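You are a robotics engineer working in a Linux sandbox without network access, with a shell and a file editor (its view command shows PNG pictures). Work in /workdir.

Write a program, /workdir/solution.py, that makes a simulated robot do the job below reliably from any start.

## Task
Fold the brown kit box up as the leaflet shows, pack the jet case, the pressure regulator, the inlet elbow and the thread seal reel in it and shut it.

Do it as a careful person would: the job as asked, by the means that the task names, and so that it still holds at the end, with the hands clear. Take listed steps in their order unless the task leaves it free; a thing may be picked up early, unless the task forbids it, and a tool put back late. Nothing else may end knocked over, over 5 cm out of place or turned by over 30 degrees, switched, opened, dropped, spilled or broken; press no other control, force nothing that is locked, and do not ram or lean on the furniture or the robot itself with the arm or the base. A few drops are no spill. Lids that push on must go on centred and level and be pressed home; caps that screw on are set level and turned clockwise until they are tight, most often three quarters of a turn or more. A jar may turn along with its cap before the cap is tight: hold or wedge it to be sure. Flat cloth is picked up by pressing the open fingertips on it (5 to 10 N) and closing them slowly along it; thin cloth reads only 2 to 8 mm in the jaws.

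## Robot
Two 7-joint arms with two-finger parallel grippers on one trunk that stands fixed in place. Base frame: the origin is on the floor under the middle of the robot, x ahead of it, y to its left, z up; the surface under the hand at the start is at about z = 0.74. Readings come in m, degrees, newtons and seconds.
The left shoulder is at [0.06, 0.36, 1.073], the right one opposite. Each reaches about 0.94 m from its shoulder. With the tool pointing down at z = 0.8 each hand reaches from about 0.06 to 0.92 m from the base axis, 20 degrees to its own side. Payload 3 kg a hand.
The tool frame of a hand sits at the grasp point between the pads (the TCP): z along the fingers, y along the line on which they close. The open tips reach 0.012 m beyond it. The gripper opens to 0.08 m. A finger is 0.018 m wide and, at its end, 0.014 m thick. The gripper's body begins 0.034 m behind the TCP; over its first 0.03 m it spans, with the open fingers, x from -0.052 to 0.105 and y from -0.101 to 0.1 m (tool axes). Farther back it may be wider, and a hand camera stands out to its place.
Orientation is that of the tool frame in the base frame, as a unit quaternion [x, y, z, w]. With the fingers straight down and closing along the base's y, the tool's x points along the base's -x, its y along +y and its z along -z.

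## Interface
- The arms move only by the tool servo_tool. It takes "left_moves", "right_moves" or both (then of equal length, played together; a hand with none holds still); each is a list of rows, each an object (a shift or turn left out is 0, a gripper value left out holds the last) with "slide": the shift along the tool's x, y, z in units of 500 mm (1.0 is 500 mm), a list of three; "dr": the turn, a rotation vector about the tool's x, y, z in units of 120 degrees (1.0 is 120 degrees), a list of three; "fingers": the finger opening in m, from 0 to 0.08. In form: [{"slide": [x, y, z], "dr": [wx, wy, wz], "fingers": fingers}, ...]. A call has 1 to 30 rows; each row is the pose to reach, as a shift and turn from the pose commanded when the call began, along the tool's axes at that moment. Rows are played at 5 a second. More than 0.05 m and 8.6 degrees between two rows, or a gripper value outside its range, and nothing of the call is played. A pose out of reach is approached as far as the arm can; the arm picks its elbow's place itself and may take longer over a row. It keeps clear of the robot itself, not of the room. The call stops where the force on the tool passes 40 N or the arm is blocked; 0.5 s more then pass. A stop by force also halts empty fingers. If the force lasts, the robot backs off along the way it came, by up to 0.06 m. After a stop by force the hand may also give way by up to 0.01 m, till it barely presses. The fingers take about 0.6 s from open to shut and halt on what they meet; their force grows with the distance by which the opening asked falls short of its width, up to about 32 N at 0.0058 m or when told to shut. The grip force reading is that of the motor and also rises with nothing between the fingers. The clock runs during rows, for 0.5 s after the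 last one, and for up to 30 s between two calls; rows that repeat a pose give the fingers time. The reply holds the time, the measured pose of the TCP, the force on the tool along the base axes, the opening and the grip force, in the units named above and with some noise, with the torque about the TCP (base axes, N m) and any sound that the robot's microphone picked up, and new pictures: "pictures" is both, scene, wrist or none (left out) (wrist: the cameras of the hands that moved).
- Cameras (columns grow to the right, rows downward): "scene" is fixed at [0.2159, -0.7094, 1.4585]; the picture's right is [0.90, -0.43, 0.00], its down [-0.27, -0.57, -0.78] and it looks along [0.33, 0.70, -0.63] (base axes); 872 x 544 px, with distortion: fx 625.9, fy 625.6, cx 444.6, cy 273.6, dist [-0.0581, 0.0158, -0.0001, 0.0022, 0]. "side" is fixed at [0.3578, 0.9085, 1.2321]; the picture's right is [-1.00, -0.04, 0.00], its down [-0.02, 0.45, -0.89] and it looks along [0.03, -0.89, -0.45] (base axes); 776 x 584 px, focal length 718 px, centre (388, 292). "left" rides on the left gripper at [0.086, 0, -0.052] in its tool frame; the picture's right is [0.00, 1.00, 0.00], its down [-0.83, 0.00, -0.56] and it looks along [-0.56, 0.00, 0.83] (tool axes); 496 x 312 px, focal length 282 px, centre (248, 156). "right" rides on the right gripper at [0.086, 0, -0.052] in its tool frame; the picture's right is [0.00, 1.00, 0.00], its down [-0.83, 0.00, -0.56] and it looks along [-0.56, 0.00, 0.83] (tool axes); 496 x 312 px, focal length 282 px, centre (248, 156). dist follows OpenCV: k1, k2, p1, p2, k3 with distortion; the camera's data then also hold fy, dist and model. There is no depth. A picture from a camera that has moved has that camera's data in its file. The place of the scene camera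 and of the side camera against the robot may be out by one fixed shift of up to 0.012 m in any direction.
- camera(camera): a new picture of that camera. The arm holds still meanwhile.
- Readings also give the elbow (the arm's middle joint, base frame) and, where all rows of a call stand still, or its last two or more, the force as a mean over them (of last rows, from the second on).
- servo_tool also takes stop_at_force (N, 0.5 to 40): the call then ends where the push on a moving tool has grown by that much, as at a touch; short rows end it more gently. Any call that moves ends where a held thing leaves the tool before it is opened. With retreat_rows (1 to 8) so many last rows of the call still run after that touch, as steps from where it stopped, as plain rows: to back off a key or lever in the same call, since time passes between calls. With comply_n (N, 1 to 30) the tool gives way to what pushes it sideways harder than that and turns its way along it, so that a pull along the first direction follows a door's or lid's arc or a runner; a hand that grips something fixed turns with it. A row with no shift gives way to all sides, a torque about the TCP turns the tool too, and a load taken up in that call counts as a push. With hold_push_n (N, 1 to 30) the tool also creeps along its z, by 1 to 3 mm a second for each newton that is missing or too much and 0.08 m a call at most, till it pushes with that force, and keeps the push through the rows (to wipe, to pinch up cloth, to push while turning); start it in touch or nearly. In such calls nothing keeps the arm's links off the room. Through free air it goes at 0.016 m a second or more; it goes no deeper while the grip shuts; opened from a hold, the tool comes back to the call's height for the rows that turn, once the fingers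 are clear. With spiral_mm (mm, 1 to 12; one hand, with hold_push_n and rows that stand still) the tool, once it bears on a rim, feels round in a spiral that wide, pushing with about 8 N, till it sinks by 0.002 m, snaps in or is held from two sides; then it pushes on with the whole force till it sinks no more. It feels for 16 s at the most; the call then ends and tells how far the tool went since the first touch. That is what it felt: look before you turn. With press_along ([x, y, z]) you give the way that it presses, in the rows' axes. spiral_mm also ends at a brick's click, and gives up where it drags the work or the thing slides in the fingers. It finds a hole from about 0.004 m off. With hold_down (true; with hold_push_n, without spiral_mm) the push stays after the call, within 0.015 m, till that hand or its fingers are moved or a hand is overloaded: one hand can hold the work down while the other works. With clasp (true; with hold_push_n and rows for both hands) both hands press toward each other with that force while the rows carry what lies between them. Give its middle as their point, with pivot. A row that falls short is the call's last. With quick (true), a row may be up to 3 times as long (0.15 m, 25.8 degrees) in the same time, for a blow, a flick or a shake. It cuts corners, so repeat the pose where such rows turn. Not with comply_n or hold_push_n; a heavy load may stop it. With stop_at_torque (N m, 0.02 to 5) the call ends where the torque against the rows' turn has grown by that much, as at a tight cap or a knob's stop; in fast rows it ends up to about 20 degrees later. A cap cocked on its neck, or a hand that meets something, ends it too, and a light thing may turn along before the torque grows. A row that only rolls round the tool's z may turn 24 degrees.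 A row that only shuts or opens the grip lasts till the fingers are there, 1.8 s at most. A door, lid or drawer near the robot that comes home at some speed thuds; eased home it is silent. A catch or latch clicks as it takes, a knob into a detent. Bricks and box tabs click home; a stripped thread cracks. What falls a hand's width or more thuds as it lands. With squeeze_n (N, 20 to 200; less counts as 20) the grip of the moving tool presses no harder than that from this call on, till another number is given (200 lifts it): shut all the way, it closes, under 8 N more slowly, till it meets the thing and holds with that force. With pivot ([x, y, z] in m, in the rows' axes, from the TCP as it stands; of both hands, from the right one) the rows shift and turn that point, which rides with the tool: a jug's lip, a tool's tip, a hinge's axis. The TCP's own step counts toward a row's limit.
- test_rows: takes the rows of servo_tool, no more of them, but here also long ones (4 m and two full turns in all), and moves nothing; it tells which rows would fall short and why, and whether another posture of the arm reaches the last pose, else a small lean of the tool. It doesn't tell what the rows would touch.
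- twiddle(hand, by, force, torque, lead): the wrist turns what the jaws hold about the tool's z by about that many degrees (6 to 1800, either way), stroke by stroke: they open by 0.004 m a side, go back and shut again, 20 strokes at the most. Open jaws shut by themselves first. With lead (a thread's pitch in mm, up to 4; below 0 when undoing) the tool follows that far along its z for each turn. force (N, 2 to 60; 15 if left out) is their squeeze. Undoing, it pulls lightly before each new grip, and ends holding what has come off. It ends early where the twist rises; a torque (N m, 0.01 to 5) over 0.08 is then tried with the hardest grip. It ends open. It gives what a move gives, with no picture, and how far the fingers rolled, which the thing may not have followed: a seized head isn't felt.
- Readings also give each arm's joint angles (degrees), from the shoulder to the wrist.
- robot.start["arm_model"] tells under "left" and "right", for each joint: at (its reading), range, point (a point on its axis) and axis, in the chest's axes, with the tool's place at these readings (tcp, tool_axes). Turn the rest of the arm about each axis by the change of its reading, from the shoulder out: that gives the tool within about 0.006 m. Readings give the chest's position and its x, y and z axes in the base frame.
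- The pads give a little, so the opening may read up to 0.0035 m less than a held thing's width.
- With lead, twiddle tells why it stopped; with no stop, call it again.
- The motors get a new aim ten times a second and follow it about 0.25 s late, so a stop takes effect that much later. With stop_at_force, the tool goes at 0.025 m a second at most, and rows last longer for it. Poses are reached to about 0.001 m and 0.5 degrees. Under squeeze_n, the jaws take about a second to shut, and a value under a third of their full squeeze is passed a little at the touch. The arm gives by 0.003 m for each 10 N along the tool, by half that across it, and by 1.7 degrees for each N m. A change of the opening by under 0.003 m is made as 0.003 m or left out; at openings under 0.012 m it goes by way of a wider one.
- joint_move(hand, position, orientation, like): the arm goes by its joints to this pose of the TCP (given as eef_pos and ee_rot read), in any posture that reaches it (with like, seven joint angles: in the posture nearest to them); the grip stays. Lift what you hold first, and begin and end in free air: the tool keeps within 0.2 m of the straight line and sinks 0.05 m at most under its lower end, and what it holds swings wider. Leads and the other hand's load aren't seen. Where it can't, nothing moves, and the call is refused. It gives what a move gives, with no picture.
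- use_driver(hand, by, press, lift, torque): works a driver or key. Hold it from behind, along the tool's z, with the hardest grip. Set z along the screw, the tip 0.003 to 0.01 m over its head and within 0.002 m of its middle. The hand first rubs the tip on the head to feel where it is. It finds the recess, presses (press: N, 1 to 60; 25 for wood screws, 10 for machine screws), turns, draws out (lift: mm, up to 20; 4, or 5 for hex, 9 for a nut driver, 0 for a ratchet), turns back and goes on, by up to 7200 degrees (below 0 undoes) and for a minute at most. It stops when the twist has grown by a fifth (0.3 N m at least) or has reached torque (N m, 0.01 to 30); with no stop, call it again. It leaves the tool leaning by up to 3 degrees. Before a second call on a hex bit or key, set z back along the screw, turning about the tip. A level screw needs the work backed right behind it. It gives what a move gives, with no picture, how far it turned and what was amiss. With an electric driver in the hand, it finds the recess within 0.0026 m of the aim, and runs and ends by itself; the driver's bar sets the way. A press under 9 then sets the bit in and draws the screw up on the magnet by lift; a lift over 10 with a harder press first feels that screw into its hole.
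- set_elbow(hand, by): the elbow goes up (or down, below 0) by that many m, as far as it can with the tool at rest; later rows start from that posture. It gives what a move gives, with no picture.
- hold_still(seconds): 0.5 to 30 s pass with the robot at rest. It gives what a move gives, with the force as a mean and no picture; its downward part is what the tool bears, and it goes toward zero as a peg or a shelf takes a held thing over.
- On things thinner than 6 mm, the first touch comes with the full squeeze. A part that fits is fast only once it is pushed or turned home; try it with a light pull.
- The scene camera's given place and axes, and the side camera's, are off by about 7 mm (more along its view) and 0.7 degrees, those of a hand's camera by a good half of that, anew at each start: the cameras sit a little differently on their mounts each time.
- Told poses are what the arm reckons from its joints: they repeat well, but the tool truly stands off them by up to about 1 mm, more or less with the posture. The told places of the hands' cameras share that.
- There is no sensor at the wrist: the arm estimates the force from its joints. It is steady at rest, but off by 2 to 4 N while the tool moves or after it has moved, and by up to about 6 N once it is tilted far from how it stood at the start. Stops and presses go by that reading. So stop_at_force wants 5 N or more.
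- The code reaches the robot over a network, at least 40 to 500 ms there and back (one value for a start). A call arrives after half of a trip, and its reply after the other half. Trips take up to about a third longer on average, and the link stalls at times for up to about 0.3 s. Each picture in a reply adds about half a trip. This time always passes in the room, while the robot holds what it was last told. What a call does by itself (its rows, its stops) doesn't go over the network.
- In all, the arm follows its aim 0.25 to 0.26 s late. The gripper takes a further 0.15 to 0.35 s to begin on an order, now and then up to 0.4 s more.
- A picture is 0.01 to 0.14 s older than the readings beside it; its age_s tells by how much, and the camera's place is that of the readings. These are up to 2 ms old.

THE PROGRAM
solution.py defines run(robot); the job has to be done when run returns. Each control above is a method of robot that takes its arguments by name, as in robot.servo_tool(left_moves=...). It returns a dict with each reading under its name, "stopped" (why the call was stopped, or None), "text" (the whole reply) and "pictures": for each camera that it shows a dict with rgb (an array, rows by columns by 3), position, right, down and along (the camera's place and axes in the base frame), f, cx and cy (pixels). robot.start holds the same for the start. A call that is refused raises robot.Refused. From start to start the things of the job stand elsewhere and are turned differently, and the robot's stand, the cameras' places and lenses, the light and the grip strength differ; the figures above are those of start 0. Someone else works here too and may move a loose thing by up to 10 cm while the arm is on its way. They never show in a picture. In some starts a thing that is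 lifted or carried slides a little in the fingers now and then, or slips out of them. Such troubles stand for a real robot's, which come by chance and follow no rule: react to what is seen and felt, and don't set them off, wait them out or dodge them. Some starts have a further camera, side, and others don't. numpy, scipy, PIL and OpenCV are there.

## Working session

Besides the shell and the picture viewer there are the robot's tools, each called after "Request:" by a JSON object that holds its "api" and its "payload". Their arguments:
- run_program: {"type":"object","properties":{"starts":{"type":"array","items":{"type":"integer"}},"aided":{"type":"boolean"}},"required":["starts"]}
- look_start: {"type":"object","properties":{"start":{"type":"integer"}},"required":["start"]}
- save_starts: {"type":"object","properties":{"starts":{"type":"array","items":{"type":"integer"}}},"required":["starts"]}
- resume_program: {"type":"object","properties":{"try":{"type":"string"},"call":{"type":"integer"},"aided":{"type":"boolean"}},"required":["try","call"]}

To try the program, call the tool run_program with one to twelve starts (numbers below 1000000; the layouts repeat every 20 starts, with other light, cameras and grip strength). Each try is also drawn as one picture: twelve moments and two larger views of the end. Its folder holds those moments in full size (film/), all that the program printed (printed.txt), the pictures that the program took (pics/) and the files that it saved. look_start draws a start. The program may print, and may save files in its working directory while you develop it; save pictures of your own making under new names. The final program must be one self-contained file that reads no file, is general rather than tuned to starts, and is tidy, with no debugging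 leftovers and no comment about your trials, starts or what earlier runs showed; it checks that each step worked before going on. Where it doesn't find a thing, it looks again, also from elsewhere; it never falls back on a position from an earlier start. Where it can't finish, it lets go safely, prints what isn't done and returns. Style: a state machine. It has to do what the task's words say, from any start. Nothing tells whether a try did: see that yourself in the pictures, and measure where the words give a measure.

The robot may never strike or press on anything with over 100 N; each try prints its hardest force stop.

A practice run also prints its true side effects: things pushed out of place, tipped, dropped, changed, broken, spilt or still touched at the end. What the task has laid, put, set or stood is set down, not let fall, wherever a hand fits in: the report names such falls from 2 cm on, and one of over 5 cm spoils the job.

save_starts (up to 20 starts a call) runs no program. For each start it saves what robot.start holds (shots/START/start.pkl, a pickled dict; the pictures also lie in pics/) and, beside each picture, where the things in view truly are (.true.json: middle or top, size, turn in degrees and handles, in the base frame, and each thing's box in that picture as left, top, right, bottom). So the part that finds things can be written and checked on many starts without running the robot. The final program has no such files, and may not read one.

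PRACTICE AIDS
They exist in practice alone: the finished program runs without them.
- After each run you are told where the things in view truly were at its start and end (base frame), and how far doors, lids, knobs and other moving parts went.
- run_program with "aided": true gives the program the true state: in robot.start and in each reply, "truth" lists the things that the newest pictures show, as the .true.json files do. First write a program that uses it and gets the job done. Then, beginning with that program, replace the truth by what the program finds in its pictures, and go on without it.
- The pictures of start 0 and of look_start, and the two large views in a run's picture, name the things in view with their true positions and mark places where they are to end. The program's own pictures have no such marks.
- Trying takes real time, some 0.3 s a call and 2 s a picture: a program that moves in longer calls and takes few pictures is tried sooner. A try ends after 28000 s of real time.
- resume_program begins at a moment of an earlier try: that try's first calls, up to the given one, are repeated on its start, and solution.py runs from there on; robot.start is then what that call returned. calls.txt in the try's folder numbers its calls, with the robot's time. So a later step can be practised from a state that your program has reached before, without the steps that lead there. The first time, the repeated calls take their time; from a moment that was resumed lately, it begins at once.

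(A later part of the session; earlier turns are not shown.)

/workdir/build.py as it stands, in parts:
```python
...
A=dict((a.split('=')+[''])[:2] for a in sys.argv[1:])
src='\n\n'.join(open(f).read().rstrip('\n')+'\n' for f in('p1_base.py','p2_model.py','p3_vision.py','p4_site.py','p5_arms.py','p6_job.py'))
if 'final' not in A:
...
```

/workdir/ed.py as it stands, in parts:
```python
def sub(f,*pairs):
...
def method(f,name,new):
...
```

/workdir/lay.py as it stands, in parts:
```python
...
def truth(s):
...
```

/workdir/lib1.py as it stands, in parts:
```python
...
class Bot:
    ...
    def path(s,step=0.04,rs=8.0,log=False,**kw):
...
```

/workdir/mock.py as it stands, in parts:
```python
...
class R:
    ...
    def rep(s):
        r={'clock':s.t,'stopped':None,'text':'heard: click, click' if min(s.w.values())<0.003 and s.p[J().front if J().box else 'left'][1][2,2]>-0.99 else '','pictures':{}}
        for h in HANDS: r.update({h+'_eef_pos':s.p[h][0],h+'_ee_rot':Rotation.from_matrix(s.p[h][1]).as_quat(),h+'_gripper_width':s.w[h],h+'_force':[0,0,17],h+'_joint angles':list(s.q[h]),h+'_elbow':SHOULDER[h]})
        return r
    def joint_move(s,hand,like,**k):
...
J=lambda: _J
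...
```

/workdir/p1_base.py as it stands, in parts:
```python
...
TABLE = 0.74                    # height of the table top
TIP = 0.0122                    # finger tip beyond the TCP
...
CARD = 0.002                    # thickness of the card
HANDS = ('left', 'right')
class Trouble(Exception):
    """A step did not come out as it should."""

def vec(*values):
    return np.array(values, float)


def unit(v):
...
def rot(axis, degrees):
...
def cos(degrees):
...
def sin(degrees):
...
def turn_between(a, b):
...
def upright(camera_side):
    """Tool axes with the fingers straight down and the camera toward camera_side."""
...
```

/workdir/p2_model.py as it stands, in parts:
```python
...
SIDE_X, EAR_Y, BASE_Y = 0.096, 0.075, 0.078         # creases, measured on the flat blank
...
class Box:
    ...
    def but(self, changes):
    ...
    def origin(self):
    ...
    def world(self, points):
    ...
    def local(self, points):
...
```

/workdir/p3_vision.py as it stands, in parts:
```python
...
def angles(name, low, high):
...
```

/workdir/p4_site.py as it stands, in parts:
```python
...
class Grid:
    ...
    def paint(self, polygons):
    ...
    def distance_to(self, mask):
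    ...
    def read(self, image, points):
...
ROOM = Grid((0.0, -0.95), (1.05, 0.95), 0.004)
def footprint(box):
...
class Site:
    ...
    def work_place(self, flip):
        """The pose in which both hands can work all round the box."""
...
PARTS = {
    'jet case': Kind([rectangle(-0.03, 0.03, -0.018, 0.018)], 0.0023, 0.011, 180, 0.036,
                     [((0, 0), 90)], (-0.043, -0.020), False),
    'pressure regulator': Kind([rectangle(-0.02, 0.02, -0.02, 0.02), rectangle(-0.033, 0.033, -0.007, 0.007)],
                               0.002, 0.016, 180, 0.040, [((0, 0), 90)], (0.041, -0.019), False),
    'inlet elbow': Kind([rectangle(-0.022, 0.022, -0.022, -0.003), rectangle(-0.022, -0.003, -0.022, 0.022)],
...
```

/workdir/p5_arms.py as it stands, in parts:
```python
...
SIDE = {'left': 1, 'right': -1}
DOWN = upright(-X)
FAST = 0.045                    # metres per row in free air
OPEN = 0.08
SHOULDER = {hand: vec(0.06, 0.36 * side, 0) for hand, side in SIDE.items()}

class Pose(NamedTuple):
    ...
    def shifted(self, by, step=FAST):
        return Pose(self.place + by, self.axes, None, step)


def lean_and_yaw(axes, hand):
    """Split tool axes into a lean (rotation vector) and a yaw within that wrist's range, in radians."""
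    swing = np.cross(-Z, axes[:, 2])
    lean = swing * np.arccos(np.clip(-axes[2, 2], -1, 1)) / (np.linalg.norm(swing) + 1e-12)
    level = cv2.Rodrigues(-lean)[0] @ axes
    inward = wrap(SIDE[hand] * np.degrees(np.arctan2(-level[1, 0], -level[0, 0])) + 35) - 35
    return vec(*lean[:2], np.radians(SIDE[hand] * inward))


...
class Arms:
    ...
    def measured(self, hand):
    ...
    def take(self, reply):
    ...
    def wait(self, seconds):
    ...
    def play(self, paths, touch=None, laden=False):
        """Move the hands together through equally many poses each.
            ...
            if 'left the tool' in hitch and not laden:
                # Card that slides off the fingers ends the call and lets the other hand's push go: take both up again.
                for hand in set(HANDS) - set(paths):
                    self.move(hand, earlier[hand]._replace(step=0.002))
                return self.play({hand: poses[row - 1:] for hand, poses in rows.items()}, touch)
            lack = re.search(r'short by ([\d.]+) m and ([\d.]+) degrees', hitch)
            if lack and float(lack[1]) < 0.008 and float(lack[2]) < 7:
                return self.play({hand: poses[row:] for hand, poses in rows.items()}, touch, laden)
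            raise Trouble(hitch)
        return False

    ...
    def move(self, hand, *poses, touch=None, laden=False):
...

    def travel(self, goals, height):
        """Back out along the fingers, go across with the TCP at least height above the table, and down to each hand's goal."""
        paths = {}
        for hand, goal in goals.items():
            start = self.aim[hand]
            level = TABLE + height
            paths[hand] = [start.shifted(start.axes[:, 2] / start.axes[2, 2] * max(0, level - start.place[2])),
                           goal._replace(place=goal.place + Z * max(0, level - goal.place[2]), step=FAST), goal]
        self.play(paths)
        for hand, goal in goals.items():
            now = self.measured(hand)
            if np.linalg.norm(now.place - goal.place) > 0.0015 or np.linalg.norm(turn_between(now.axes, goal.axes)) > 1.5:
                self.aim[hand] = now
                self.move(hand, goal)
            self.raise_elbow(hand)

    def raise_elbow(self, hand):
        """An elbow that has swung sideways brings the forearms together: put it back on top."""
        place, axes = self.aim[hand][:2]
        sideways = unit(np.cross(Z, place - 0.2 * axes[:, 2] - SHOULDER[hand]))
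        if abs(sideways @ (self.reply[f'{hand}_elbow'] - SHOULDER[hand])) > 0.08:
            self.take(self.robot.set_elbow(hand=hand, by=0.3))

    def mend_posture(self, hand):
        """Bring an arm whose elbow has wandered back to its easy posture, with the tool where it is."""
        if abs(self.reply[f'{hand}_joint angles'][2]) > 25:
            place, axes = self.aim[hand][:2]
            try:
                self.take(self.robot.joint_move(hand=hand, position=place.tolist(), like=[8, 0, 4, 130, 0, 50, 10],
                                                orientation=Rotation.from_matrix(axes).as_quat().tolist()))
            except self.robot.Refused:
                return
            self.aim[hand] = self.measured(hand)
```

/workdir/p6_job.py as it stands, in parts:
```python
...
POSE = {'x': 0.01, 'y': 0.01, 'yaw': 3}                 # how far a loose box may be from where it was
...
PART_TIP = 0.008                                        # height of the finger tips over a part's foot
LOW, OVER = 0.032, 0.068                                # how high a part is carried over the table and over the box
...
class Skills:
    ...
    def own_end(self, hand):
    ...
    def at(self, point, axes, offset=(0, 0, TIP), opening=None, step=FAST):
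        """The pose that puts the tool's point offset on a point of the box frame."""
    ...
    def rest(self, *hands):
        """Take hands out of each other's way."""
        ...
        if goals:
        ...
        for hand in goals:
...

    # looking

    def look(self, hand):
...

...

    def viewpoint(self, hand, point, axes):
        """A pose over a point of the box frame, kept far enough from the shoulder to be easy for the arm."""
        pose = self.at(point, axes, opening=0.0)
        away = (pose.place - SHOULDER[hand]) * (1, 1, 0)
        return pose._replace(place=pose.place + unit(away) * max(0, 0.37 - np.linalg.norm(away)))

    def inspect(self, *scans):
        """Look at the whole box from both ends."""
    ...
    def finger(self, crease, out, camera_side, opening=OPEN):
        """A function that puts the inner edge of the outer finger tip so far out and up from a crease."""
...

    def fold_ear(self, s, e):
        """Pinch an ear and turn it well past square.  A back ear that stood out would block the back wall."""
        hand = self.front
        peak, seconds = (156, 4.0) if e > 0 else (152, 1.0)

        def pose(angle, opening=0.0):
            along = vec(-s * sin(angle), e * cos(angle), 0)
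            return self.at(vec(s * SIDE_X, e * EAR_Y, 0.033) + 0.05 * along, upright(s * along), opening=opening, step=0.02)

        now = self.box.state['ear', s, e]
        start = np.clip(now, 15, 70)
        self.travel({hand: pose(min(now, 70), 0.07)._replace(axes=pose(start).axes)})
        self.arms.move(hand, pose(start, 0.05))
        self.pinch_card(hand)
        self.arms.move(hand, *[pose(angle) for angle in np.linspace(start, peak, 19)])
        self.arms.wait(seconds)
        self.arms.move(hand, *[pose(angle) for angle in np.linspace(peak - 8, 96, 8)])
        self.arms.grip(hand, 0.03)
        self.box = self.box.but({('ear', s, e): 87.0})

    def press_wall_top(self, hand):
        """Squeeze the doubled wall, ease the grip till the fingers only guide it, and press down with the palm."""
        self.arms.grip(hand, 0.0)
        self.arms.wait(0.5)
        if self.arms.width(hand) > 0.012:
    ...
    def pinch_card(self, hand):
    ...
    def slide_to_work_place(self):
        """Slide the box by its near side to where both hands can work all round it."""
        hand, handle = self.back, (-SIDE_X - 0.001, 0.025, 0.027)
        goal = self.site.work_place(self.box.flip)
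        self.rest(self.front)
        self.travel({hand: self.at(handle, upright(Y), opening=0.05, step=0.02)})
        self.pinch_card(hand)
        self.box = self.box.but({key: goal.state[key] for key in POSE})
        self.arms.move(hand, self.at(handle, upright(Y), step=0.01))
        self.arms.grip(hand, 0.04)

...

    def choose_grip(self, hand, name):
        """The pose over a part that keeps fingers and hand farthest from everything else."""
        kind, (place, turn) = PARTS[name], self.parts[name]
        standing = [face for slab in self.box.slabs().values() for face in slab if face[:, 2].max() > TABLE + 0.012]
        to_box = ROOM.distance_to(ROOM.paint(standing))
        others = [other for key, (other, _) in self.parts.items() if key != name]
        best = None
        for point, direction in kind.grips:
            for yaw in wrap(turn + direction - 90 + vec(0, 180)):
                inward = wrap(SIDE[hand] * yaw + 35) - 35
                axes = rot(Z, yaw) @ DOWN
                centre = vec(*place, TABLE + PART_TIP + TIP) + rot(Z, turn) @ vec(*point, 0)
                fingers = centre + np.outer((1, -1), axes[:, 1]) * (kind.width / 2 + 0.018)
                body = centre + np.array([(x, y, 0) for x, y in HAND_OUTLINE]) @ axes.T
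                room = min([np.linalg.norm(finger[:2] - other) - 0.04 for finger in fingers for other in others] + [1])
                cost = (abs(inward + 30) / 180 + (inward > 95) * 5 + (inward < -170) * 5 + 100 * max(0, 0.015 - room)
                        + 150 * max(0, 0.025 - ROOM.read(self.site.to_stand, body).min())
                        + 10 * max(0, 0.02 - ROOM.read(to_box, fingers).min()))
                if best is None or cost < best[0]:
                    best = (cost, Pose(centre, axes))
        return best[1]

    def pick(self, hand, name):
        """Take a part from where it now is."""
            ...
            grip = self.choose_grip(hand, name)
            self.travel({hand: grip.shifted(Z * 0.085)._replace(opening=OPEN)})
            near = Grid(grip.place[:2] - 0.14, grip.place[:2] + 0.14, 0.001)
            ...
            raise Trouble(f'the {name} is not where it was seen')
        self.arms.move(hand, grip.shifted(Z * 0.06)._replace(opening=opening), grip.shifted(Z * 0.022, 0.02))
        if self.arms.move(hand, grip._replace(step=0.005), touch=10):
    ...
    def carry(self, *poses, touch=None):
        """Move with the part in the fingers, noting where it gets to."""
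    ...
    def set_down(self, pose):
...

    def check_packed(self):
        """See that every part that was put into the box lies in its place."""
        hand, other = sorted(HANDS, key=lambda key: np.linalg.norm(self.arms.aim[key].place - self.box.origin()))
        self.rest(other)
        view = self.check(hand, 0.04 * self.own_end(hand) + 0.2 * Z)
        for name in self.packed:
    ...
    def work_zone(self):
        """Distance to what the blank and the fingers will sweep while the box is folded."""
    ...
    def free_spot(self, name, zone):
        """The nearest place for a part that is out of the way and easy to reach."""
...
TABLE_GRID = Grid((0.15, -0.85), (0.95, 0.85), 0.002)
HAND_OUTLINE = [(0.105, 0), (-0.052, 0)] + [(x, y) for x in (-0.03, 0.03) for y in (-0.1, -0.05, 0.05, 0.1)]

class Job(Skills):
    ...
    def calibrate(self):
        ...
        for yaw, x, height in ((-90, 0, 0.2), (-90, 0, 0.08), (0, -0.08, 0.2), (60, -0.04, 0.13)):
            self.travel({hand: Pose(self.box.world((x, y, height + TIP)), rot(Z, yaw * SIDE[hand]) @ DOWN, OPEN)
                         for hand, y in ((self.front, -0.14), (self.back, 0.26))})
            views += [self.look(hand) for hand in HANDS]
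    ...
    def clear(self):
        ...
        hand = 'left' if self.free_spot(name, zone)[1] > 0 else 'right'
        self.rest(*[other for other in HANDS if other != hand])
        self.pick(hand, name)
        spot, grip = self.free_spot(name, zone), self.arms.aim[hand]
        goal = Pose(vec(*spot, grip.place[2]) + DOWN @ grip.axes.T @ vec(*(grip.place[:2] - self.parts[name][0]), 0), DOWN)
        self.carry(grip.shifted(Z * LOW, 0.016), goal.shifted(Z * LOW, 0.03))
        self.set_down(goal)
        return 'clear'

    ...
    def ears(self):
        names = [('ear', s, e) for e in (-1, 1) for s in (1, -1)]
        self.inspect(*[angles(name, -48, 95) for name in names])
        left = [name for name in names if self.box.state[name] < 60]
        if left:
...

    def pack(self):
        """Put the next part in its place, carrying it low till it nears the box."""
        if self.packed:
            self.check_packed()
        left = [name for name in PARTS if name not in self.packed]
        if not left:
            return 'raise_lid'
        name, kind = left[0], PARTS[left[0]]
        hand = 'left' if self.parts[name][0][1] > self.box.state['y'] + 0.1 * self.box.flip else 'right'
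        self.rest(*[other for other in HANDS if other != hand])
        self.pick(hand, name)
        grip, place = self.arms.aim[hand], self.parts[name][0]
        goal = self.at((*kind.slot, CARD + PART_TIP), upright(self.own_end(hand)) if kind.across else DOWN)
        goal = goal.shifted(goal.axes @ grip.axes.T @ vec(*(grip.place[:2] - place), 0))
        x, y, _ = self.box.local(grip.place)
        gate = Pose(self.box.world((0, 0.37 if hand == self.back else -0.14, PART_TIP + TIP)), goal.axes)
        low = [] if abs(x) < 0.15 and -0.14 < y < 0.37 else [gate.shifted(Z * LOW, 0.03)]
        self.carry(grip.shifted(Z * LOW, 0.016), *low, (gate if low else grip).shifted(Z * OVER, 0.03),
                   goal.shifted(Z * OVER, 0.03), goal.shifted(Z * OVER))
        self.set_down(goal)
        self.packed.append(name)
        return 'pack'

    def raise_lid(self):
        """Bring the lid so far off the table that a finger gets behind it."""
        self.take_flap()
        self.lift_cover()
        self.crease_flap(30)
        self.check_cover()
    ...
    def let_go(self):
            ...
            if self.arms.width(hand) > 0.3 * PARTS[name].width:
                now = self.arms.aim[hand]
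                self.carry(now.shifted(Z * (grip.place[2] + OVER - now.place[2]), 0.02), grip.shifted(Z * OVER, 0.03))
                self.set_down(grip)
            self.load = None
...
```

```bash
cd /workdir; cat lay.py | head -20; python3 - <<'E'
from lay import truth
import numpy as np
for s in range(20):
    T=truth(s); B=T['brown kit box']; o=f"{s} box({B['centre'][0]:.2f},{B['centre'][1]:.2f},{B['yaw']:.0f})"
    for n in ('jet case','pressure regulator','inlet elbow','thread seal reel'):
        if n in T:
            x,y=T[n]['centre'][:2]; o+=f" {n.split()[-1][:3]}({x:.2f},{y:.2f}) d{np.hypot(x-.06,abs(y)-.36):.2f}"
    print(o, [ (n,np.round(t['centre'][:2],2).tolist()) for n,t in T.items() if 'kit box' not in n and n not in ('jet case','pressure regulator','inlet elbow','thread seal reel')][:2])
E
```

```text
import json,glob,pickle,numpy as np,cv2
from util import *
def truth(s):
    T={}
    for f in sorted(glob.glob(f'shots/{s}/pics/*.true.json')):
        for t in json.load(open(f))['things']: T.setdefault(t['name'],t)
    return T
half=[(0,-.183),(.036,-.183),(.036,-.186),(.069,-.186),(.069,-.183),(.09,-.183),(.09,-.135),(.096,-.133),(.146,-.133),(.146,.133),(.096,.133),(.0917,.135),(.12,.155),(.134,.18),(.134,.255),(.0917,.271),(.086,.2762),(.074,.319),(0,.319)]
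OUT=np.array(half+[(-x,y) for x,y in half[::-1]])
def R2(a): a=np.radians(a); return np.array([[np.cos(a),-np.sin(a)],[np.sin(a),np.cos(a)]])
if __name__=='__main__':
  ims=[]
  for s in range(20):
    S=pickle.load(open(f'shots/{s}/start.pkl','rb')); T=truth(s); res=0.004
    im,_=rect(S['pictures']['scene'],np.array([0,0,.741]),np.array([0,-1.,0]),np.array([1.,0,0]),-.65,.75,.1,1.1,res)
    px=lambda P: np.int32(np.c_[(-P[:,1]+.65)/res,(1.1-P[:,0])/res])
    B=T['brown kit box']; cv2.polylines(im,[px(OUT@R2(B['yaw']).T+B['centre'][:2])],True,(0,255,255))
    for n in ('leaflet','jet case','pressure regulator','inlet elbow','thread seal reel'):
        if n in T:
            t=T[n]; c=np.array([(-1,-1),(1,-1),(1,1),(-1,1)])*np.array(t['size'][:2])/2
0 box(0.54,0.10,156) cas(0.44,-0.28) d0.39 reg(0.64,-0.35) d0.58 elb(0.56,0.38) d0.50 ree(0.41,0.41) d0.35 [('leaflet', [0.82, -0.05])]
1 box(0.46,-0.11,25) cas(0.37,-0.41) d0.32 reg(0.47,-0.43) d0.42 elb(0.45,0.29) d0.40 ree(0.60,0.20) d0.57 []
2 box(0.56,-0.17,-7) cas(0.44,-0.38) d0.38 reg(0.59,-0.54) d0.56 elb(0.44,0.22) d0.41 ree(0.59,0.23) d0.55 []
3 box(0.45,-0.16,-12) cas(0.41,-0.44) d0.36 reg(0.65,-0.52) d0.61 elb(0.39,0.17) d0.38 ree(0.46,0.31) d0.40 [('leaflet', [0.75, -0.08])]
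4 box(0.46,-0.15,12) cas(0.46,-0.50) d0.42 reg(0.60,-0.51) d0.56 elb(0.52,0.22) d0.48 ree(0.63,0.12) d0.62 []
5 box(0.45,-0.16,-17) cas(0.68,-0.45) d0.62 reg(0.48,-0.42) d0.43 elb(0.37,0.22) d0.34 ree(0.54,0.20) d0.50 []
6 box(0.51,-0.05,8) cas(0.46,-0.30) d0.41 reg(0.33,-0.37) d0.27 elb(0.42,0.35) d0.36 ree(0.32,0.28) d0.27 [('leaflet', [0.78, 0.14])]
7 box(0.45,-0.04,159) cas(0.31,-0.39) d0.25 reg(0.57,-0.37) d0.51 elb(0.44,0.38) d0.38 ree(0.54,0.21) d0.50 [('leaflet', [0.81, 0.03])]
8 box(0.61,-0.14,8) cas(0.70,-0.55) d0.66 reg(0.49,-0.47) d0.44 elb(0.57,0.21) d0.53 ree(0.82,0.15) d0.79 []
9 box(0.63,-0.04,21) cas(0.50,-0.29) d0.45 reg(0.72,-0.32) d0.66 elb(0.50,0.36) d0.44 ree(0.63,0.32) d0.58 []
10 box(0.59,-0.04,31) cas(0.70,-0.35) d0.64 reg(0.55,-0.35) d0.49 elb(0.49,0.46) d0.44 ree(0.59,0.35) d0.53 []
11 box(0.46,-0.20,12) cas(0.56,-0.44) d0.50 reg(0.64,-0.52) d0.60 elb(0.37,0.13) d0.38 ree(0.69,-0.03) d0.71 []
12 box(0.52,-0.04,21) cas(0.53,-0.35) d0.47 reg(0.64,-0.36) d0.58 elb(0.45,0.48) d0.41 ree(0.70,0.37) d0.64 []
13 box(0.56,-0.05,10) cas(0.36,-0.24) d0.32 reg(0.69,-0.40) d0.63 elb(0.35,0.31) d0.30 ree(0.55,0.34) d0.49 []
14 box(0.58,-0.19,19) cas(0.45,-0.44) d0.40 reg(0.71,-0.46) d0.66 elb(0.51,0.29) d0.45 ree(0.57,0.18) d0.54 [('leaflet', [0.88, 0.0])]
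15 box(0.54,-0.07,-7) cas(0.66,-0.43) d0.60 reg(0.65,-0.34) d0.59 elb(0.39,0.08) d0.43 ree(0.75,0.29) d0.69 []
16 box(0.47,-0.17,25) cas(0.71,-0.36) d0.65 reg(0.50,-0.49) d0.46 elb(0.41,0.23) d0.38 ree(0.63,0.34) d0.57 []
17 box(0.47,-0.20,-25) cas(0.56,-0.47) d0.51 reg(0.61,-0.56) d0.58 elb(0.40,0.14) d0.40 ree(0.55,0.18) d0.52 [('leaflet', [0.8, -0.13])]
18 box(0.46,-0.23,28) cas(0.38,-0.48) d0.35 reg(0.54,-0.64) d0.55 elb(0.62,0.17) d0.59 ree(0.59,0.06) d0.61 []
19 box(0.51,-0.21,36) cas(0.64,-0.44) d0.58 reg(0.78,-0.41) d0.72 elb(0.43,0.15) d0.42 ree(0.46,0.27) d0.41 []
```

```bash
cd /workdir; cat > tmp/e.py <<'E'
from ed import *
sub('p1_base.py','''def vec(*values):''','''class OutOfReach(Trouble):
    """An arm could not follow its path."""


def vec(*values):''')
sub('p5_arms.py','''SHOULDER = {hand: vec(0.06, 0.36 * side, 0) for hand, side in SIDE.items()}''','''SHOULDER = {hand: vec(0.06, 0.36 * side, 1.073) for hand, side in SIDE.items()}''',
'''            raise Trouble(hitch)
''','''            raise (OutOfReach if lack else Trouble)(hitch)
''',
'''def lean_and_yaw(axes, hand):''','''def to_wrist(pose, hand):
    """From a shoulder to the last joint of its arm."""
    return pose.place - 0.207 * pose.axes[:, 2] - SHOULDER[hand]


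def lean_and_yaw(axes, hand):''')
method('p5_arms.py','travel','''
    def travel(self, goals, height):
        """Back out along the fingers, go across with the TCP at least height above the table, and down to each hand's goal."""
        level = TABLE + height
        paths = {}
        for hand, goal in goals.items():
            start = self.aim[hand]
            paths[hand] = [start.shifted(start.axes[:, 2] / start.axes[2, 2] * max(0, level - start.place[2])),
                           goal._replace(place=goal.place + Z * max(0, level - goal.place[2]), step=FAST), goal]
        try:
            self.play(paths)
            stuck = False
        except OutOfReach:
            stuck = True
        for hand, (_, over, goal) in paths.items():
            if stuck or self.twisted(hand, 60):
                now = self.aim[hand]
                self.move(hand, now.shifted(Z * max(0, level + 0.04 - now.place[2])))
                self.swing_to(hand, over.shifted(Z * max(0, level + 0.04 - over.place[2])))
                self.move(hand, over, goal)
            now = self.measured(hand)
            if np.linalg.norm(now.place - goal.place) > 0.0015 or np.linalg.norm(turn_between(now.axes, goal.axes)) > 1.5:
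                self.aim[hand] = now
                self.move(hand, goal)
            self.raise_elbow(hand)
''')
method('p5_arms.py','raise_elbow','''
    def raise_elbow(self, hand):
        """An elbow that has swung sideways brings the forearms together: put it back on top."""
        sideways = unit(np.cross(Z, to_wrist(self.aim[hand], hand)))
        if abs(sideways @ (self.reply[f'{hand}_elbow'] - SHOULDER[hand])) > 0.08:
            self.take(self.robot.set_elbow(hand=hand, by=0.3))
''')
method('p5_arms.py','mend_posture','''
    def twisted(self, hand, degrees):
        return abs(self.reply[f'{hand}_joint angles'][2]) > degrees

    def swing_to(self, hand, pose):
        """Go by the joints to a pose in free air, arriving with the elbow on top and the joints far from their ends."""
        x, y, _ = to_wrist(pose, hand)
        bearing = np.degrees(np.arctan2(-SIDE[hand] * y, x))
        roll = bearing + np.degrees(SIDE[hand] * lean_and_yaw(pose.axes, hand)[2])
        try:
            self.take(self.robot.joint_move(hand=hand, position=pose.place.tolist(), like=[bearing, 10, 0, 130, 0, 50, roll],
                                            orientation=Rotation.from_matrix(pose.axes).as_quat().tolist()))
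        except self.robot.Refused:
            return
        self.aim[hand] = self.measured(hand)

    def mend_posture(self, hand):
        if self.twisted(hand, 25):
            self.swing_to(hand, self.aim[hand])
''')
method('p6_job.py','fold_ear','''
    def fold_ear(self, s, e):
        """Pinch an ear and turn it well past square.  A back ear that stood out would block the back wall."""
        hand, name = self.front, ('ear', s, e)
        peak, seconds = (156, 4.0) if e > 0 else (152, 1.0)

        def pose(angle, radius=0.05, aside=0.0, opening=None):
            along, out = vec(-s * sin(angle), e * cos(angle), 0), vec(s * cos(angle), e * sin(angle), 0)
            return self.at(vec(s * SIDE_X, e * EAR_Y, 0.033) + radius * along + aside * out, upright(s * along),
                           opening=opening, step=0.02)

        # Near the crease the open fingers take the ear in at any angle, and meet its face, not its edge.
        start = np.clip(self.box.state[name], 15, 70)
        self.travel({hand: pose(start, 0.024, 0.01, OPEN)})
        self.arms.grip(hand, 0.03)
        self.arms.move(hand, pose(start, 0.03)._replace(step=0.006), pose(start))
        self.pinch_card(hand)
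        self.box = self.box.but({name: 50.0})
        self.arms.move(hand, *[pose(angle, opening=0.0) for angle in np.linspace(start, peak, 19)])
        self.arms.wait(seconds)
        self.arms.move(hand, *[pose(angle, opening=0.0) for angle in np.linspace(peak - 8, 96, 8)])
        self.arms.grip(hand, 0.03)
        self.box = self.box.but({name: 87.0})
''')
sub('p6_job.py','''        self.inspect(*[angles(name, -48, 95) for name in names])
''','''        self.inspect(*[angles(name, -48, 95) for name in names if self.box.state[name] >= 60])
''',
'''        hand, handle = self.back, (-SIDE_X - 0.001, 0.025, 0.027)
        goal = self.site.work_place(self.box.flip)
        self.rest(self.front)
        self.travel({hand: self.at(handle, upright(Y), opening=0.05, step=0.02)})
        self.pinch_card(hand)
        self.box = self.box.but({key: goal.state[key] for key in POSE})
        self.arms.move(hand, self.at(handle, upright(Y), step=0.01))
''','''        hand = self.back if self.box.state['y'] * self.box.flip > -0.25 else self.front
        handle, axes = (-SIDE_X - 0.001, 0.025, 0.029), upright(self.own_end(hand))
        goal = self.site.work_place(self.box.flip)
        self.make_way_for(hand)
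        self.travel({hand: self.at(handle, axes, opening=0.05, step=0.02)})
        self.pinch_card(hand)
        self.box = self.box.but({key: goal.state[key] for key in POSE})
        self.arms.move(hand, self.at(handle, axes, step=0.01))
''',
'''    # looking
''','''    def make_way_for(self, hand):
        self.rest(*[other for other in HANDS if other != hand])

    # looking
''',
'''        hand, other = sorted(HANDS, key=lambda key: np.linalg.norm(self.arms.aim[key].place - self.box.origin()))
        self.rest(other)
''','''        hand = min(HANDS, key=lambda key: np.linalg.norm(self.arms.aim[key].place - self.box.origin()))
        self.make_way_for(hand)
''')
method('p6_job.py','choose_grip','''
    def choose_grip(self, hand, name):
        """The pose on a part that keeps fingers and hand off everything else; upright where the arm can reach so."""
        kind, (place, turn) = PARTS[name], self.parts[name]
        standing = [face for face in footprint(self.box) if face[:, 2].max() > TABLE + 0.012]
        to_box = ROOM.distance_to(ROOM.paint(standing))
        others = [other for key, (other, _) in self.parts.items() if key != name]

        def cost(grip):
            inward = np.degrees(SIDE[hand] * lean_and_yaw(grip.axes, hand)[2])
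            fingers = grip.place + np.outer((1, -1), grip.axes[:, 1]) * (kind.width / 2 + 0.018)
            body = grip.place + HAND_OUTLINE @ grip.axes.T
            room = min(np.linalg.norm(finger[:2] - other) - 0.04 for finger in fingers for other in others)
            return (abs(inward + 30) / 180 + 5 * (not -170 < inward < 95) + 3 * abs(grip.axes[2, 0])
                    + 60 * max(0, 0.305 - np.linalg.norm(to_wrist(grip.withdrawn(0.085), hand)))
                    + 60 * max(0, np.linalg.norm(to_wrist(grip, hand)) - 0.79) + 100 * max(0, 0.015 - room)
                    + 150 * max(0, 0.025 - ROOM.read(self.site.to_stand, body).min())
                    + 10 * max(0, 0.02 - ROOM.read(to_box, fingers).min()) + 10 * max(0, 0.01 - ROOM.read(to_box, body).min()))

        return min((Pose(vec(*place, TABLE + PART_TIP + TIP) + rot(Z, turn) @ vec(*point, 0),
                         rot(Z, turn + direction + half_turn) @ rot(Y, lean) @ DOWN)
                    for point, direction in kind.grips for half_turn in (-90, 90) for lean in (0, -12, 12, 24)), key=cost)
''')
sub('p6_job.py',"self.travel({hand: grip.shifted(Z * 0.085)._replace(opening=OPEN)})","self.travel({hand: grip.withdrawn(0.085)._replace(opening=OPEN)})",
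"self.arms.move(hand, grip.shifted(Z * 0.06)._replace(opening=opening), grip.shifted(Z * 0.022, 0.02))",
"self.arms.move(hand, grip.withdrawn(0.06)._replace(opening=opening), grip.withdrawn(0.022, 0.02))",
"HAND_OUTLINE = [(0.105, 0), (-0.052, 0)] + [(x, y) for x in (-0.03, 0.03) for y in (-0.1, -0.05, 0.05, 0.1)]",
"HAND_OUTLINE = np.array([(0.105, 0, -0.05), (-0.052, 0, -0.05)]\n                        + [(x, y, -0.05) for x in (-0.03, 0.03) for y in (-0.1, -0.05, 0.05, 0.1)])",
'''    def check_packed(self):''','''    def set_aside(self):
        """Put the held part on the nearest free spot."""
        hand, name, grip = self.load
        swing = rot(Z, -np.degrees(lean_and_yaw(grip.axes, hand)[2]))
        spot = self.free_spot(name, self.work_zone())
        goal = Pose(vec(*spot, 0) + swing @ (grip.place - vec(*self.parts[name][0], 0)), swing @ grip.axes)
        self.carry(grip.shifted(Z * LOW, 0.016), goal.shifted(Z * LOW, 0.03))
        self.set_down(goal)

    def check_packed(self):''',
'''        self.rest(*[other for other in HANDS if other != hand])
        self.pick(hand, name)
        spot, grip = self.free_spot(name, zone), self.arms.aim[hand]
        goal = Pose(vec(*spot, grip.place[2]) + DOWN @ grip.axes.T @ vec(*(grip.place[:2] - self.parts[name][0]), 0), DOWN)
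        self.carry(grip.shifted(Z * LOW, 0.016), goal.shifted(Z * LOW, 0.03))
        self.set_down(goal)
''','''        self.make_way_for(hand)
        self.pick(hand, name)
        self.set_aside()
''')
method('p6_job.py','pack','''
    def pack(self):
        """Put the next part in its place, carrying it low till it nears the box."""
        if self.packed:
            self.check_packed()
        left = [name for name in PARTS if name not in self.packed]
        if not left:
            return 'raise_lid'
        name, kind = left[0], PARTS[left[0]]
        hand = 'left' if self.parts[name][0][1] > self.box.state['y'] + 0.1 * self.box.flip else 'right'
        self.make_way_for(hand)
        self.pick(hand, name)
        grip, place = self.arms.aim[hand], self.parts[name][0]
        if abs(grip.axes[2, 0]) > 0.1:          # only an upright hand fits into the box
            self.set_aside()
            return 'pack'
        goal = self.at((*kind.slot, CARD + PART_TIP), upright(self.own_end(hand)) if kind.across else DOWN)
        goal = goal.shifted(goal.axes @ grip.axes.T @ vec(*(grip.place[:2] - place), 0))
        end, height = (0.42, self.box.height() + 0.02) if hand == self.back else (-0.15, OVER)
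        way = [grip]
        if self.box.local(grip.place)[1] / end > 1:
            way.append(Pose(self.box.world((0, end, PART_TIP + TIP)), goal.axes))
        self.carry(*[pose.shifted(Z * LOW, step) for pose, step in zip(way, (0.016, 0.03))],
                   way[-1].shifted(Z * height, 0.03), goal.shifted(Z * height, 0.03), goal.shifted(Z * OVER, 0.02))
        self.set_down(goal)
        self.packed.append(name)
        return 'pack'
''')
sub('p6_job.py','''                now = self.arms.aim[hand]
                self.carry(now.shifted(Z * (grip.place[2] + OVER - now.place[2]), 0.02), grip.shifted(Z * OVER, 0.03))
''','''                now, over = self.arms.aim[hand], grip.shifted(Z * max(LOW, self.box.height() + 0.02), 0.03)
                self.carry(now.shifted(Z * (over.place[2] - now.place[2]), 0.02), over)
''')
sub('p5_arms.py','''        return Pose(self.place + by, self.axes, None, step)
''','''        return Pose(self.place + by, self.axes, None, step)

    def withdrawn(self, distance, step=FAST):
        return self.shifted(-distance * self.axes[:, 2], step)
''',
"start.shifted(start.axes[:, 2] / start.axes[2, 2] * max(0, level - start.place[2]))","start.withdrawn(max(0, level - start.place[2]) / -start.axes[2, 2])")
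E
python3 -c "import sys; sys.path.insert(0,'.'); exec(open('tmp/e.py').read())" && grep -n "SHOULDER" p*.py mock.py && sed -i 's/h+._elbow.:SHOULDER\[h\]/h+"_elbow":SHOULDER[h]/' mock.py && python3 build.py max=5 && time python3 mock.py 7
```

```text
p5_arms.py:7:SHOULDER = {hand: vec(0.06, 0.36 * side, 1.073) for hand, side in SIDE.items()}
p5_arms.py:25:    return pose.place - 0.207 * pose.axes[:, 2] - SHOULDER[hand]
p5_arms.py:166:        if abs(sideways @ (self.reply[f'{hand}_elbow'] - SHOULDER[hand])) > 0.08:
p6_job.py:120:        away = (pose.place - SHOULDER[hand]) * (1, 1, 0)
mock.py:15:        for h in HANDS: r.update({h+'_eef_pos':s.p[h][0],h+'_ee_rot':Rotation.from_matrix(s.p[h][1]).as_quat(),h+'_gripper_width':s.w[h],h+'_force':[0,0,17],h+'_joint angles':list(s.q[h]),h+'_elbow':SHOULDER[h]})
#0 t0 STATE survey;#6 t4 STATE calibrate;#18 t16 STATE clear;#29 t34 STATE clear;#39 t49 STATE clear;#39 t49 STATE near_side;#67 t99 STATE shift;#77 t119 STATE shift;#80 t122 STATE far_side;#108 t170 STATE ears;#157 t267 STATE ears;#162 t275 STATE front_wall;#181 t311 STATE roll_over;#224 t368 TROUBLE roll_over the tabs have not clicked home ['roll_over'];#234 t382 STATE front_wall;#242 t397 STATE roll_over;#263 t430 STATE back_wall;#309 t518 STATE wings;#361 t605 STATE flap;#399 t675 STATE pack;#410 t694 STATE pack;#420 t712 STATE pack;#435 t738 STATE pack;#448 t763 STATE pack;#460 t782 STATE pack;#462 t784 STATE raise_lid;#501 t854 STATE shut;#511 t882 STATE verify;locking the front wall: the tabs have not clicked home
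The box is folded, packed and shut.
time 886.8999999999995 pics 78
real	0m19.094s
user	0m18.737s
sys	0m0.466s
```

```bash
cd /workdir; python3 - <<'E'
from ed import *
sub('mock.py',"if min(s.w.values())<0.003 and s.p[J().front if J().box else 'left'][1][2,2]>-0.99 else","if 0.0085 in s.w.values() else")
E
python3 build.py max=5 && python3 mock.py 18 | tail -3 | cut -c1-900; python3 mock.py 7 0.43 -0.06 | tail -30
```

```text
#0 t0 STATE survey;#6 t5 STATE calibrate;#18 t16 STATE clear;#29 t36 STATE clear;#39 t52 STATE clear;#39 t52 STATE near_side;#67 t102 STATE shift;#77 t125 STATE shift;#80 t128 STATE far_side;#108 t177 STATE ears;#157 t273 STATE ears;#162 t282 STATE front_wall;#181 t317 STATE roll_over;#202 t350 STATE back_wall;#248 t438 STATE wings;#299 t523 STATE flap;#337 t594 STATE pack;#348 t615 STATE pack;#360 t639 STATE pack;#373 t665 STATE pack;#385 t686 STATE pack;#387 t688 STATE raise_lid;#426 t757 STATE shut;#436 t785 STATE verify;The box is folded, packed and shut.
time 790.5999999999991 pics 68
The box is folded, packed and shut.
time 804.7999999999993 pics 70
calibrate r e349 sv1.00 j3 87 gap 0.29 None
clear r e296 sv1.00 j3 27 gap 0.55 None
clear l e0 sv0.05 j3 24 gap 0.65 [ 11  14 -13 157  17  10 -19]
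near_side l e0 sv0.13 j3 17 gap 0.42 [ 23  39  -1 120  72  49  29]
near_side r e0 sv0.08 j3 39 gap 0.19 [ 34  29  14 138 -33  16  10]
shift l e0 sv0.13 j3 15 gap 0.24 [ 23  38  -1 120  71  49  29]
shift r e0 sv0.08 j3 30 gap 0.39 [ 36  20  10 147 -15  14  -8]
far_side l e0 sv0.12 j3 18 gap 0.44 [ 32  18 -16 150  95  48  17]
far_side r e0 sv0.12 j3 19 gap 0.19 [ 31  47  11  99 -12  36 -41]
ears l e0 sv0.03 j3 43 gap 0.22 [ 59  11 -14 164  30   5  90]
ears r e0 sv0.10 j3 18 gap 0.27 [  5  27   8 144  91  35  14]
front_wall l e0 sv0.06 j3 30 gap 0.22 [ 30  19  -3 154  24   7   3]
front_wall r e0 sv0.08 j3 21 gap 0.36 [ 14  29  20 136 102  25  21]
roll_over l e0 sv0.08 j3 133 gap 0.25 [ 82  28 -42 144  69  25 -22]
roll_over r e0 sv0.08 j3 20 gap 0.29 [ 14  29  20 136 102  25  21]
back_wall l e0 sv0.06 j3 26 gap 0.20 [ 27  35  25 121 103  14  34]
back_wall r e44 sv0.08 j3 109 gap 0.18 [ 11  17   8 148  -1  14  20]
wings r e0 sv0.06 j3 19 gap 0.39 [  3  14  18 153  68  16  44]
wings l e5 sv0.09 j3 19 gap 0.17 [   9   17   17  147   91   29 -152]
flap r e1 sv0.06 j3 41 gap 0.17 [ -8  23  25 148  40   9 -24]
flap l e0 sv0.06 j3 23 gap 0.20 [ 31  34  22 122 103  15  35]
pack l e0 sv0.05 j3 55 gap 0.48 [ -4  13  13 157 -16  10 -34]
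pack r e0 sv0.05 j3 40 gap 0.40 [  5  10  -4 162   5   7  -3]
raise_lid l e0 sv0.07 j3 55 gap 0.20 [ 36  33  17 122 104  18  36]
raise_lid r e2 sv0.07 j3 105 gap 0.18 [  2  22  16 150  10   7   7]
shut l e0 sv0.09 j3 8 gap 0.20 [  19   17    7  147   91   32 -152]
```

```bash
cd /workdir; cat > tmp/e.py <<'E'
from ed import *
sub('p5_arms.py','''def lean_and_yaw(axes, hand):''','''def made_easy(pose, hand):
    """A pose that need not be exact, moved far enough from the shoulder to be easy for the arm."""
    away = (pose.place - SHOULDER[hand]) * (1, 1, 0)
    return pose._replace(place=pose.place + unit(away) * max(0, 0.37 - np.linalg.norm(away)))


def lean_and_yaw(axes, hand):''')
method('p6_job.py','viewpoint','''
    def viewpoint(self, hand, point, axes):
        return made_easy(self.at(point, axes, opening=0.0), hand)
''')
sub('p6_job.py',"self.travel({hand: Pose(self.box.world((x, y, height + TIP)), rot(Z, yaw * SIDE[hand]) @ DOWN, OPEN)\n",
"self.travel({hand: made_easy(Pose(self.box.world((x, y, height + TIP)), rot(Z, yaw * SIDE[hand]) @ DOWN, OPEN), hand)\n")
E
python3 -c "import sys; sys.path.insert(0,'.'); exec(open('tmp/e.py').read())" && python3 build.py max=5 && python3 mock.py 7 | tail -2 | cut -c1-100
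```

```text
#0 t0 STATE survey;#6 t4 STATE calibrate;#18 t16 STATE clear;#29 t34 STATE clear;#39 t49 STATE clear
time 798.3999999999991 pics 70
```

Request:
{"api": "run_program", "payload": {"starts": [20,26,27,31,32,33,38,39,41,42,44,45], "aided": true}}

```text
start 20: the program ran to its end; ended at 971 s after 470 calls; force stops 0; side effects: none; picture: runs/076_start20/film.png
truly, at the start (base frame, m): brown kit box middle [0.538, 0.105, 0.741], turned 156.0 degrees; jet case middle [0.443, -0.28, 0.75], turned -94.0 degrees; brown kit box inside top [0.537, 0.104, 0.742], turned 156.0 degrees; pressure regulator middle [0.643, -0.352, 0.751], turned -113.0 degrees; inlet elbow middle [0.555, 0.383, 0.75], turned 9.0 degrees; thread seal reel middle [0.405, 0.411, 0.749], turned 77.0 degrees; leaflet middle [0.815, -0.048, 0.873], turned -97.0 degrees; brown kit box inner wall middle [0.602, 0.251, 0.741], turned to -0.0 degrees (shut 90.0, open 0.0); brown kit box left lid wing middle [0.557, -0.128, 0.741], turned to 0.0 degrees (shut 90.0, open 0.0); brown kit box left back ear middle [0.607, -0.038, 0.741], turned to 0.0 degrees (shut 90.0, open 0.0); brown kit box wall top middle [0.591, 0.225, 0.741], turned to -0.0 degrees (shut 90.0, open 0.0); brown kit box right front ear middle [0.469, 0.25, 0.741], turned to -0.0 degrees (shut 90.0, open 0.0); brown kit box front wall middle [0.579, 0.2, 0.741], turned to -0.0 degrees (shut 90.0, open 0.0); brown kit box left side middle [0.649, 0.056, 0.741], turned to 0.0 degrees (shut 90.0, open 0.0); brown kit box lid middle [0.456, -0.08, 0.741], turned to 0.0 degrees (shut 90.0, open 0.0); brown kit box left front ear middle [0.691, 0.152, 0.741], turned to -0.0 degrees (shut 90.0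, open 0.0)
truly, at the end (base frame, m): brown kit box middle [0.487, 0.053, 0.741], turned 179.0 degrees; jet case middle [0.442, 0.075, 0.752], turned 179.0 degrees; brown kit box inside top [0.487, 0.051, 0.742], turned 179.0 degrees; pressure regulator middle [0.531, 0.071, 0.753], turned 179.0 degrees; inlet elbow middle [0.446, 0.02, 0.753], turned 1.0 degrees; thread seal reel middle [0.523, 0.015, 0.751], turned 17.0 degrees; brown kit box wall top middle [0.488, 0.128, 0.792], turned to 89.4 degrees (shut 90.0, open 0.0); brown kit box front wall middle [0.488, 0.131, 0.767], turned to 89.4 degrees (shut 90.0, open 0.0); brown kit box lid flap middle [0.488, 0.121, 0.772], turned to 87.8 degrees (shut 90.0, open 0.0); brown kit box inner wall middle [0.488, 0.125, 0.767], turned to 89.8 degrees (shut 90.0, open 0.0); brown kit box right front ear middle [0.42, 0.129, 0.767], turned to 89.6 degrees (shut 90.0, open 0.0); brown kit box left front ear middle [0.555, 0.128, 0.767], turned to 89.6 degrees (shut 90.0, open 0.0); brown kit box lid middle [0.487, 0.047, 0.792], turned to 91.9 degrees (shut 90.0, open 0.0)
truly, parts that move: brown kit box inner wall turns from 90 (shut) to 0 (open) degrees: -0 at the start, -0 to 108.3 on the way, 89.8 at the end; brown kit box left lid wing turns from 90 (shut) to 0 (open) degrees: 0 at the start, 0 to 172 on the way, 99.3 at the end; brown kit box left back ear turns from 90 (shut) to 0 (open) degrees: 0 at the start, -65.7 to 155.2 on the way, 89.4 at the end; brown kit box wall top turns from 90 (shut) to 0 (open) degrees: -0 at the start, -0 to 98.1 on the way, 89.4 at the end; brown kit box right front ear turns from 90 (shut) to 0 (open) degrees: -0 at the start, -66 to 152.3 on the way, 89.6 at the end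; brown kit box front wall turns from 90 (shut) to 0 (open) degrees: -0 at the start, -0.2 to 89.8 on the way, 89.4 at the end; brown kit box left side turns from 90 (shut) to 0 (open) degrees: 0 at the start, 0 to 161.5 on the way, 89.2 at the end; brown kit box lid turns from 90 (shut) to 0 (open) degrees: 0 at the start, -4.4 to 91.9 on the way, 91.9 at the end
The box is folded, packed and shut.

start 26: the program ran to its end; ended at 957 s after 510 calls; force stops 0; side effects: none; picture: runs/076_start26/film.png
truly, at the start (base frame, m): brown kit box middle [0.509, -0.047, 0.741], turned 8.0 degrees; jet case middle [0.464, -0.305, 0.75], turned 32.0 degrees; brown kit box inside top [0.508, -0.046, 0.742], turned 8.0 degrees; pressure regulator middle [0.327, -0.369, 0.751], turned 8.0 degrees; inlet elbow middle [0.418, 0.354, 0.75], turned -140.0 degrees; thread seal reel middle [0.323, 0.28, 0.749], turned -104.0 degrees; brown kit box lid flap middle [0.468, 0.247, 0.741], turned to 0.0 degrees (shut 90.0, open 0.0); brown kit box lid middle [0.481, 0.153, 0.741], turned to 0.0 degrees (shut 90.0, open 0.0); brown kit box right lid wing middle [0.591, 0.172, 0.741], turned to 0.0 degrees (shut 90.0, open 0.0); brown kit box back wall middle [0.495, 0.055, 0.741], turned to -0.0 degrees (shut 90.0, open 0.0); brown kit box left lid wing middle [0.37, 0.142, 0.741], turned to 0.0 degrees (shut 90.0, open 0.0); brown kit box right back ear middle [0.615, 0.071, 0.741], turned to 0.0 degrees (shut 90.0, open 0.0); leaflet middle [0.779, 0.141, 0.873], turned -79.0 degrees; brown kit box inner wall middle [0.53, -0.205, 0.741], turned to -0.0 degrees (shut 90.0, open 0.0); brown kit box wall top middle [0.526, -0.178, 0.741], turned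 to -0.0 degrees (shut 90.0, open 0.0); brown kit box front wall middle [0.523, -0.15, 0.741], turned to -0.0 degrees (shut 90.0, open 0.0)
truly, at the end (base frame, m): brown kit box middle [0.447, -0.061, 0.741], turned -1.0 degrees; jet case middle [0.402, -0.083, 0.752], turned -1.0 degrees; brown kit box inside top [0.447, -0.06, 0.742], turned -1.0 degrees; pressure regulator middle [0.491, -0.083, 0.753], turned -1.0 degrees; inlet elbow middle [0.407, -0.023, 0.753], turned -178.0 degrees; thread seal reel middle [0.484, -0.023, 0.751], turned -133.0 degrees; brown kit box wall top middle [0.446, -0.137, 0.792], turned to 90.1 degrees (shut 90.0, open 0.0); brown kit box front wall middle [0.446, -0.139, 0.767], turned to 89.4 degrees (shut 90.0, open 0.0); brown kit box right front ear middle [0.513, -0.137, 0.766], turned to 89.6 degrees (shut 90.0, open 0.0); brown kit box inner wall middle [0.446, -0.133, 0.767], turned to 89.1 degrees (shut 90.0, open 0.0); brown kit box lid flap middle [0.446, -0.129, 0.767], turned to 86.0 degrees (shut 90.0, open 0.0); brown kit box left front ear middle [0.379, -0.136, 0.766], turned to 89.6 degrees (shut 90.0, open 0.0); brown kit box lid middle [0.447, -0.055, 0.79], turned to 93.8 degrees (shut 90.0, open 0.0)
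truly, parts that move: brown kit box lid flap turns from 90 (shut) to 0 (open) degrees: 0 at the start, -0.2 to 104.5 on the way, 86 at the end; brown kit box lid turns from 90 (shut) to 0 (open) degrees: 0 at the start, -4.4 to 93.8 on the way, 93.8 at the end; brown kit box right lid wing turns from 90 (shut) to 0 (open) degrees: 0 at the start, 0 to 171 on the way, 97.3 at the end; brown kit box back wall turns from 90 (shut) to 0 (open) degrees: -0 at the start, -0.8 to 90.5 on the way, 87.7 at the end; brown kit box left lid wing turns from 90 (shut) to 0 (open) degrees: 0 at the start, 0 to 172 on the way, 97.4 at the end; brown kit box right back ear turns from 90 (shut) to 0 (open) degrees: 0 at the start, -58.6 to 155.9 on the way, 89.5 at the end; brown kit box inner wall turns from 90 (shut) to 0 (open) degrees: -0 at the start, -0 to 110.1 on the way, 89.1 at the end; brown kit box wall top turns from 90 (shut) to 0 (open) degrees: -0 at the start, -0 to 98 on the way, 90.1 at the end
The box is folded, packed and shut.

start 27: the program ran to its end; ended at 1039 s after 514 calls; force stops 0; side effects: none; picture: runs/076_start27/film.png
truly, at the start (base frame, m): brown kit box middle [0.445, -0.035, 0.741], turned 159.0 degrees; jet case middle [0.309, -0.386, 0.75], turned 76.0 degrees; brown kit box inside top [0.444, -0.036, 0.742], turned 159.0 degrees; pressure regulator middle [0.568, -0.369, 0.751], turned -75.0 degrees; inlet elbow middle [0.436, 0.382, 0.75], turned 148.0 degrees; thread seal reel middle [0.538, 0.215, 0.749], turned 117.0 degrees; brown kit box inner wall middle [0.503, 0.114, 0.741], turned to -0.0 degrees (shut 90.0, open 0.0); brown kit box wall top middle [0.493, 0.088, 0.741], turned to -0.0 degrees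 (shut 90.0, open 0.0); brown kit box front wall middle [0.482, 0.062, 0.741], turned to -0.0 degrees (shut 90.0, open 0.0); brown kit box right front ear middle [0.37, 0.107, 0.741], turned to -0.0 degrees (shut 90.0, open 0.0); brown kit box left front ear middle [0.596, 0.018, 0.741], turned to -0.0 degrees (shut 90.0, open 0.0); brown kit box left back ear middle [0.52, -0.175, 0.741], turned to 0.0 degrees (shut 90.0, open 0.0); brown kit box left lid wing middle [0.474, -0.267, 0.741], turned to 0.0 degrees (shut 90.0, open 0.0); brown kit box right side middle [0.331, 0.009, 0.741], turned to 0.0 degrees (shut 90.0, open 0.0); brown kit box left side middle [0.558, -0.079, 0.741], turned to 0.0 degrees (shut 90.0, open 0.0); brown kit box lid middle [0.371, -0.223, 0.741], turned to 0.0 degrees (shut 90.0, open 0.0)
truly, at the end (base frame, m): brown kit box middle [0.492, 0.059, 0.741], turned 179.0 degrees; jet case middle [0.448, 0.084, 0.752], turned -1.0 degrees; brown kit box inside top [0.492, 0.057, 0.742], turned 179.0 degrees; pressure regulator middle [0.536, 0.077, 0.753], turned 179.0 degrees; inlet elbow middle [0.451, 0.029, 0.753], turned 90.0 degrees; thread seal reel middle [0.528, 0.026, 0.751], turned 87.0 degrees; brown kit box wall top middle [0.493, 0.134, 0.792], turned to 89.0 degrees (shut 90.0, open 0.0); brown kit box front wall middle [0.493, 0.137, 0.767], turned to 89.4 degrees (shut 90.0, open 0.0); brown kit box lid flap middle [0.493, 0.127, 0.772], turned to 87.8 degrees (shut 90.0, open 0.0); brown kit box inner wall middle [0.493, 0.131, 0.767], turned to 90.1 degrees (shut 90.0, open 0.0); brown kit box right front ear middle [0.426, 0.135, 0.767], turned to 89.6 degrees (shut 90.0, open 0.0); brown kit box left front ear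 middle [0.56, 0.133, 0.767], turned to 89.6 degrees (shut 90.0, open 0.0); brown kit box lid middle [0.492, 0.053, 0.792], turned to 91.9 degrees (shut 90.0, open 0.0)
truly, parts that move: brown kit box inner wall turns from 90 (shut) to 0 (open) degrees: -0 at the start, -0 to 108.9 on the way, 90.1 at the end; brown kit box wall top turns from 90 (shut) to 0 (open) degrees: -0 at the start, -0 to 97.9 on the way, 89 at the end; brown kit box front wall turns from 90 (shut) to 0 (open) degrees: -0 at the start, -0.2 to 89.9 on the way, 89.4 at the end; brown kit box right front ear turns from 90 (shut) to 0 (open) degrees: -0 at the start, -57.3 to 152.1 on the way, 89.6 at the end; brown kit box left front ear turns from 90 (shut) to 0 (open) degrees: -0 at the start, -55.3 to 151.9 on the way, 89.6 at the end; brown kit box left back ear turns from 90 (shut) to 0 (open) degrees: 0 at the start, -55.6 to 155.8 on the way, 89.5 at the end; brown kit box left lid wing turns from 90 (shut) to 0 (open) degrees: 0 at the start, 0 to 172 on the way, 99 at the end; brown kit box right side turns from 90 (shut) to 0 (open) degrees: 0 at the start, 0 to 159.2 on the way, 89.7 at the end
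packing: the jet case is not between the fingers
The box is folded, packed and shut.

start 31: the program ran to its end; ended at 934 s after 484 calls; force stops 0; side effects: none; picture: runs/076_start31/film.png
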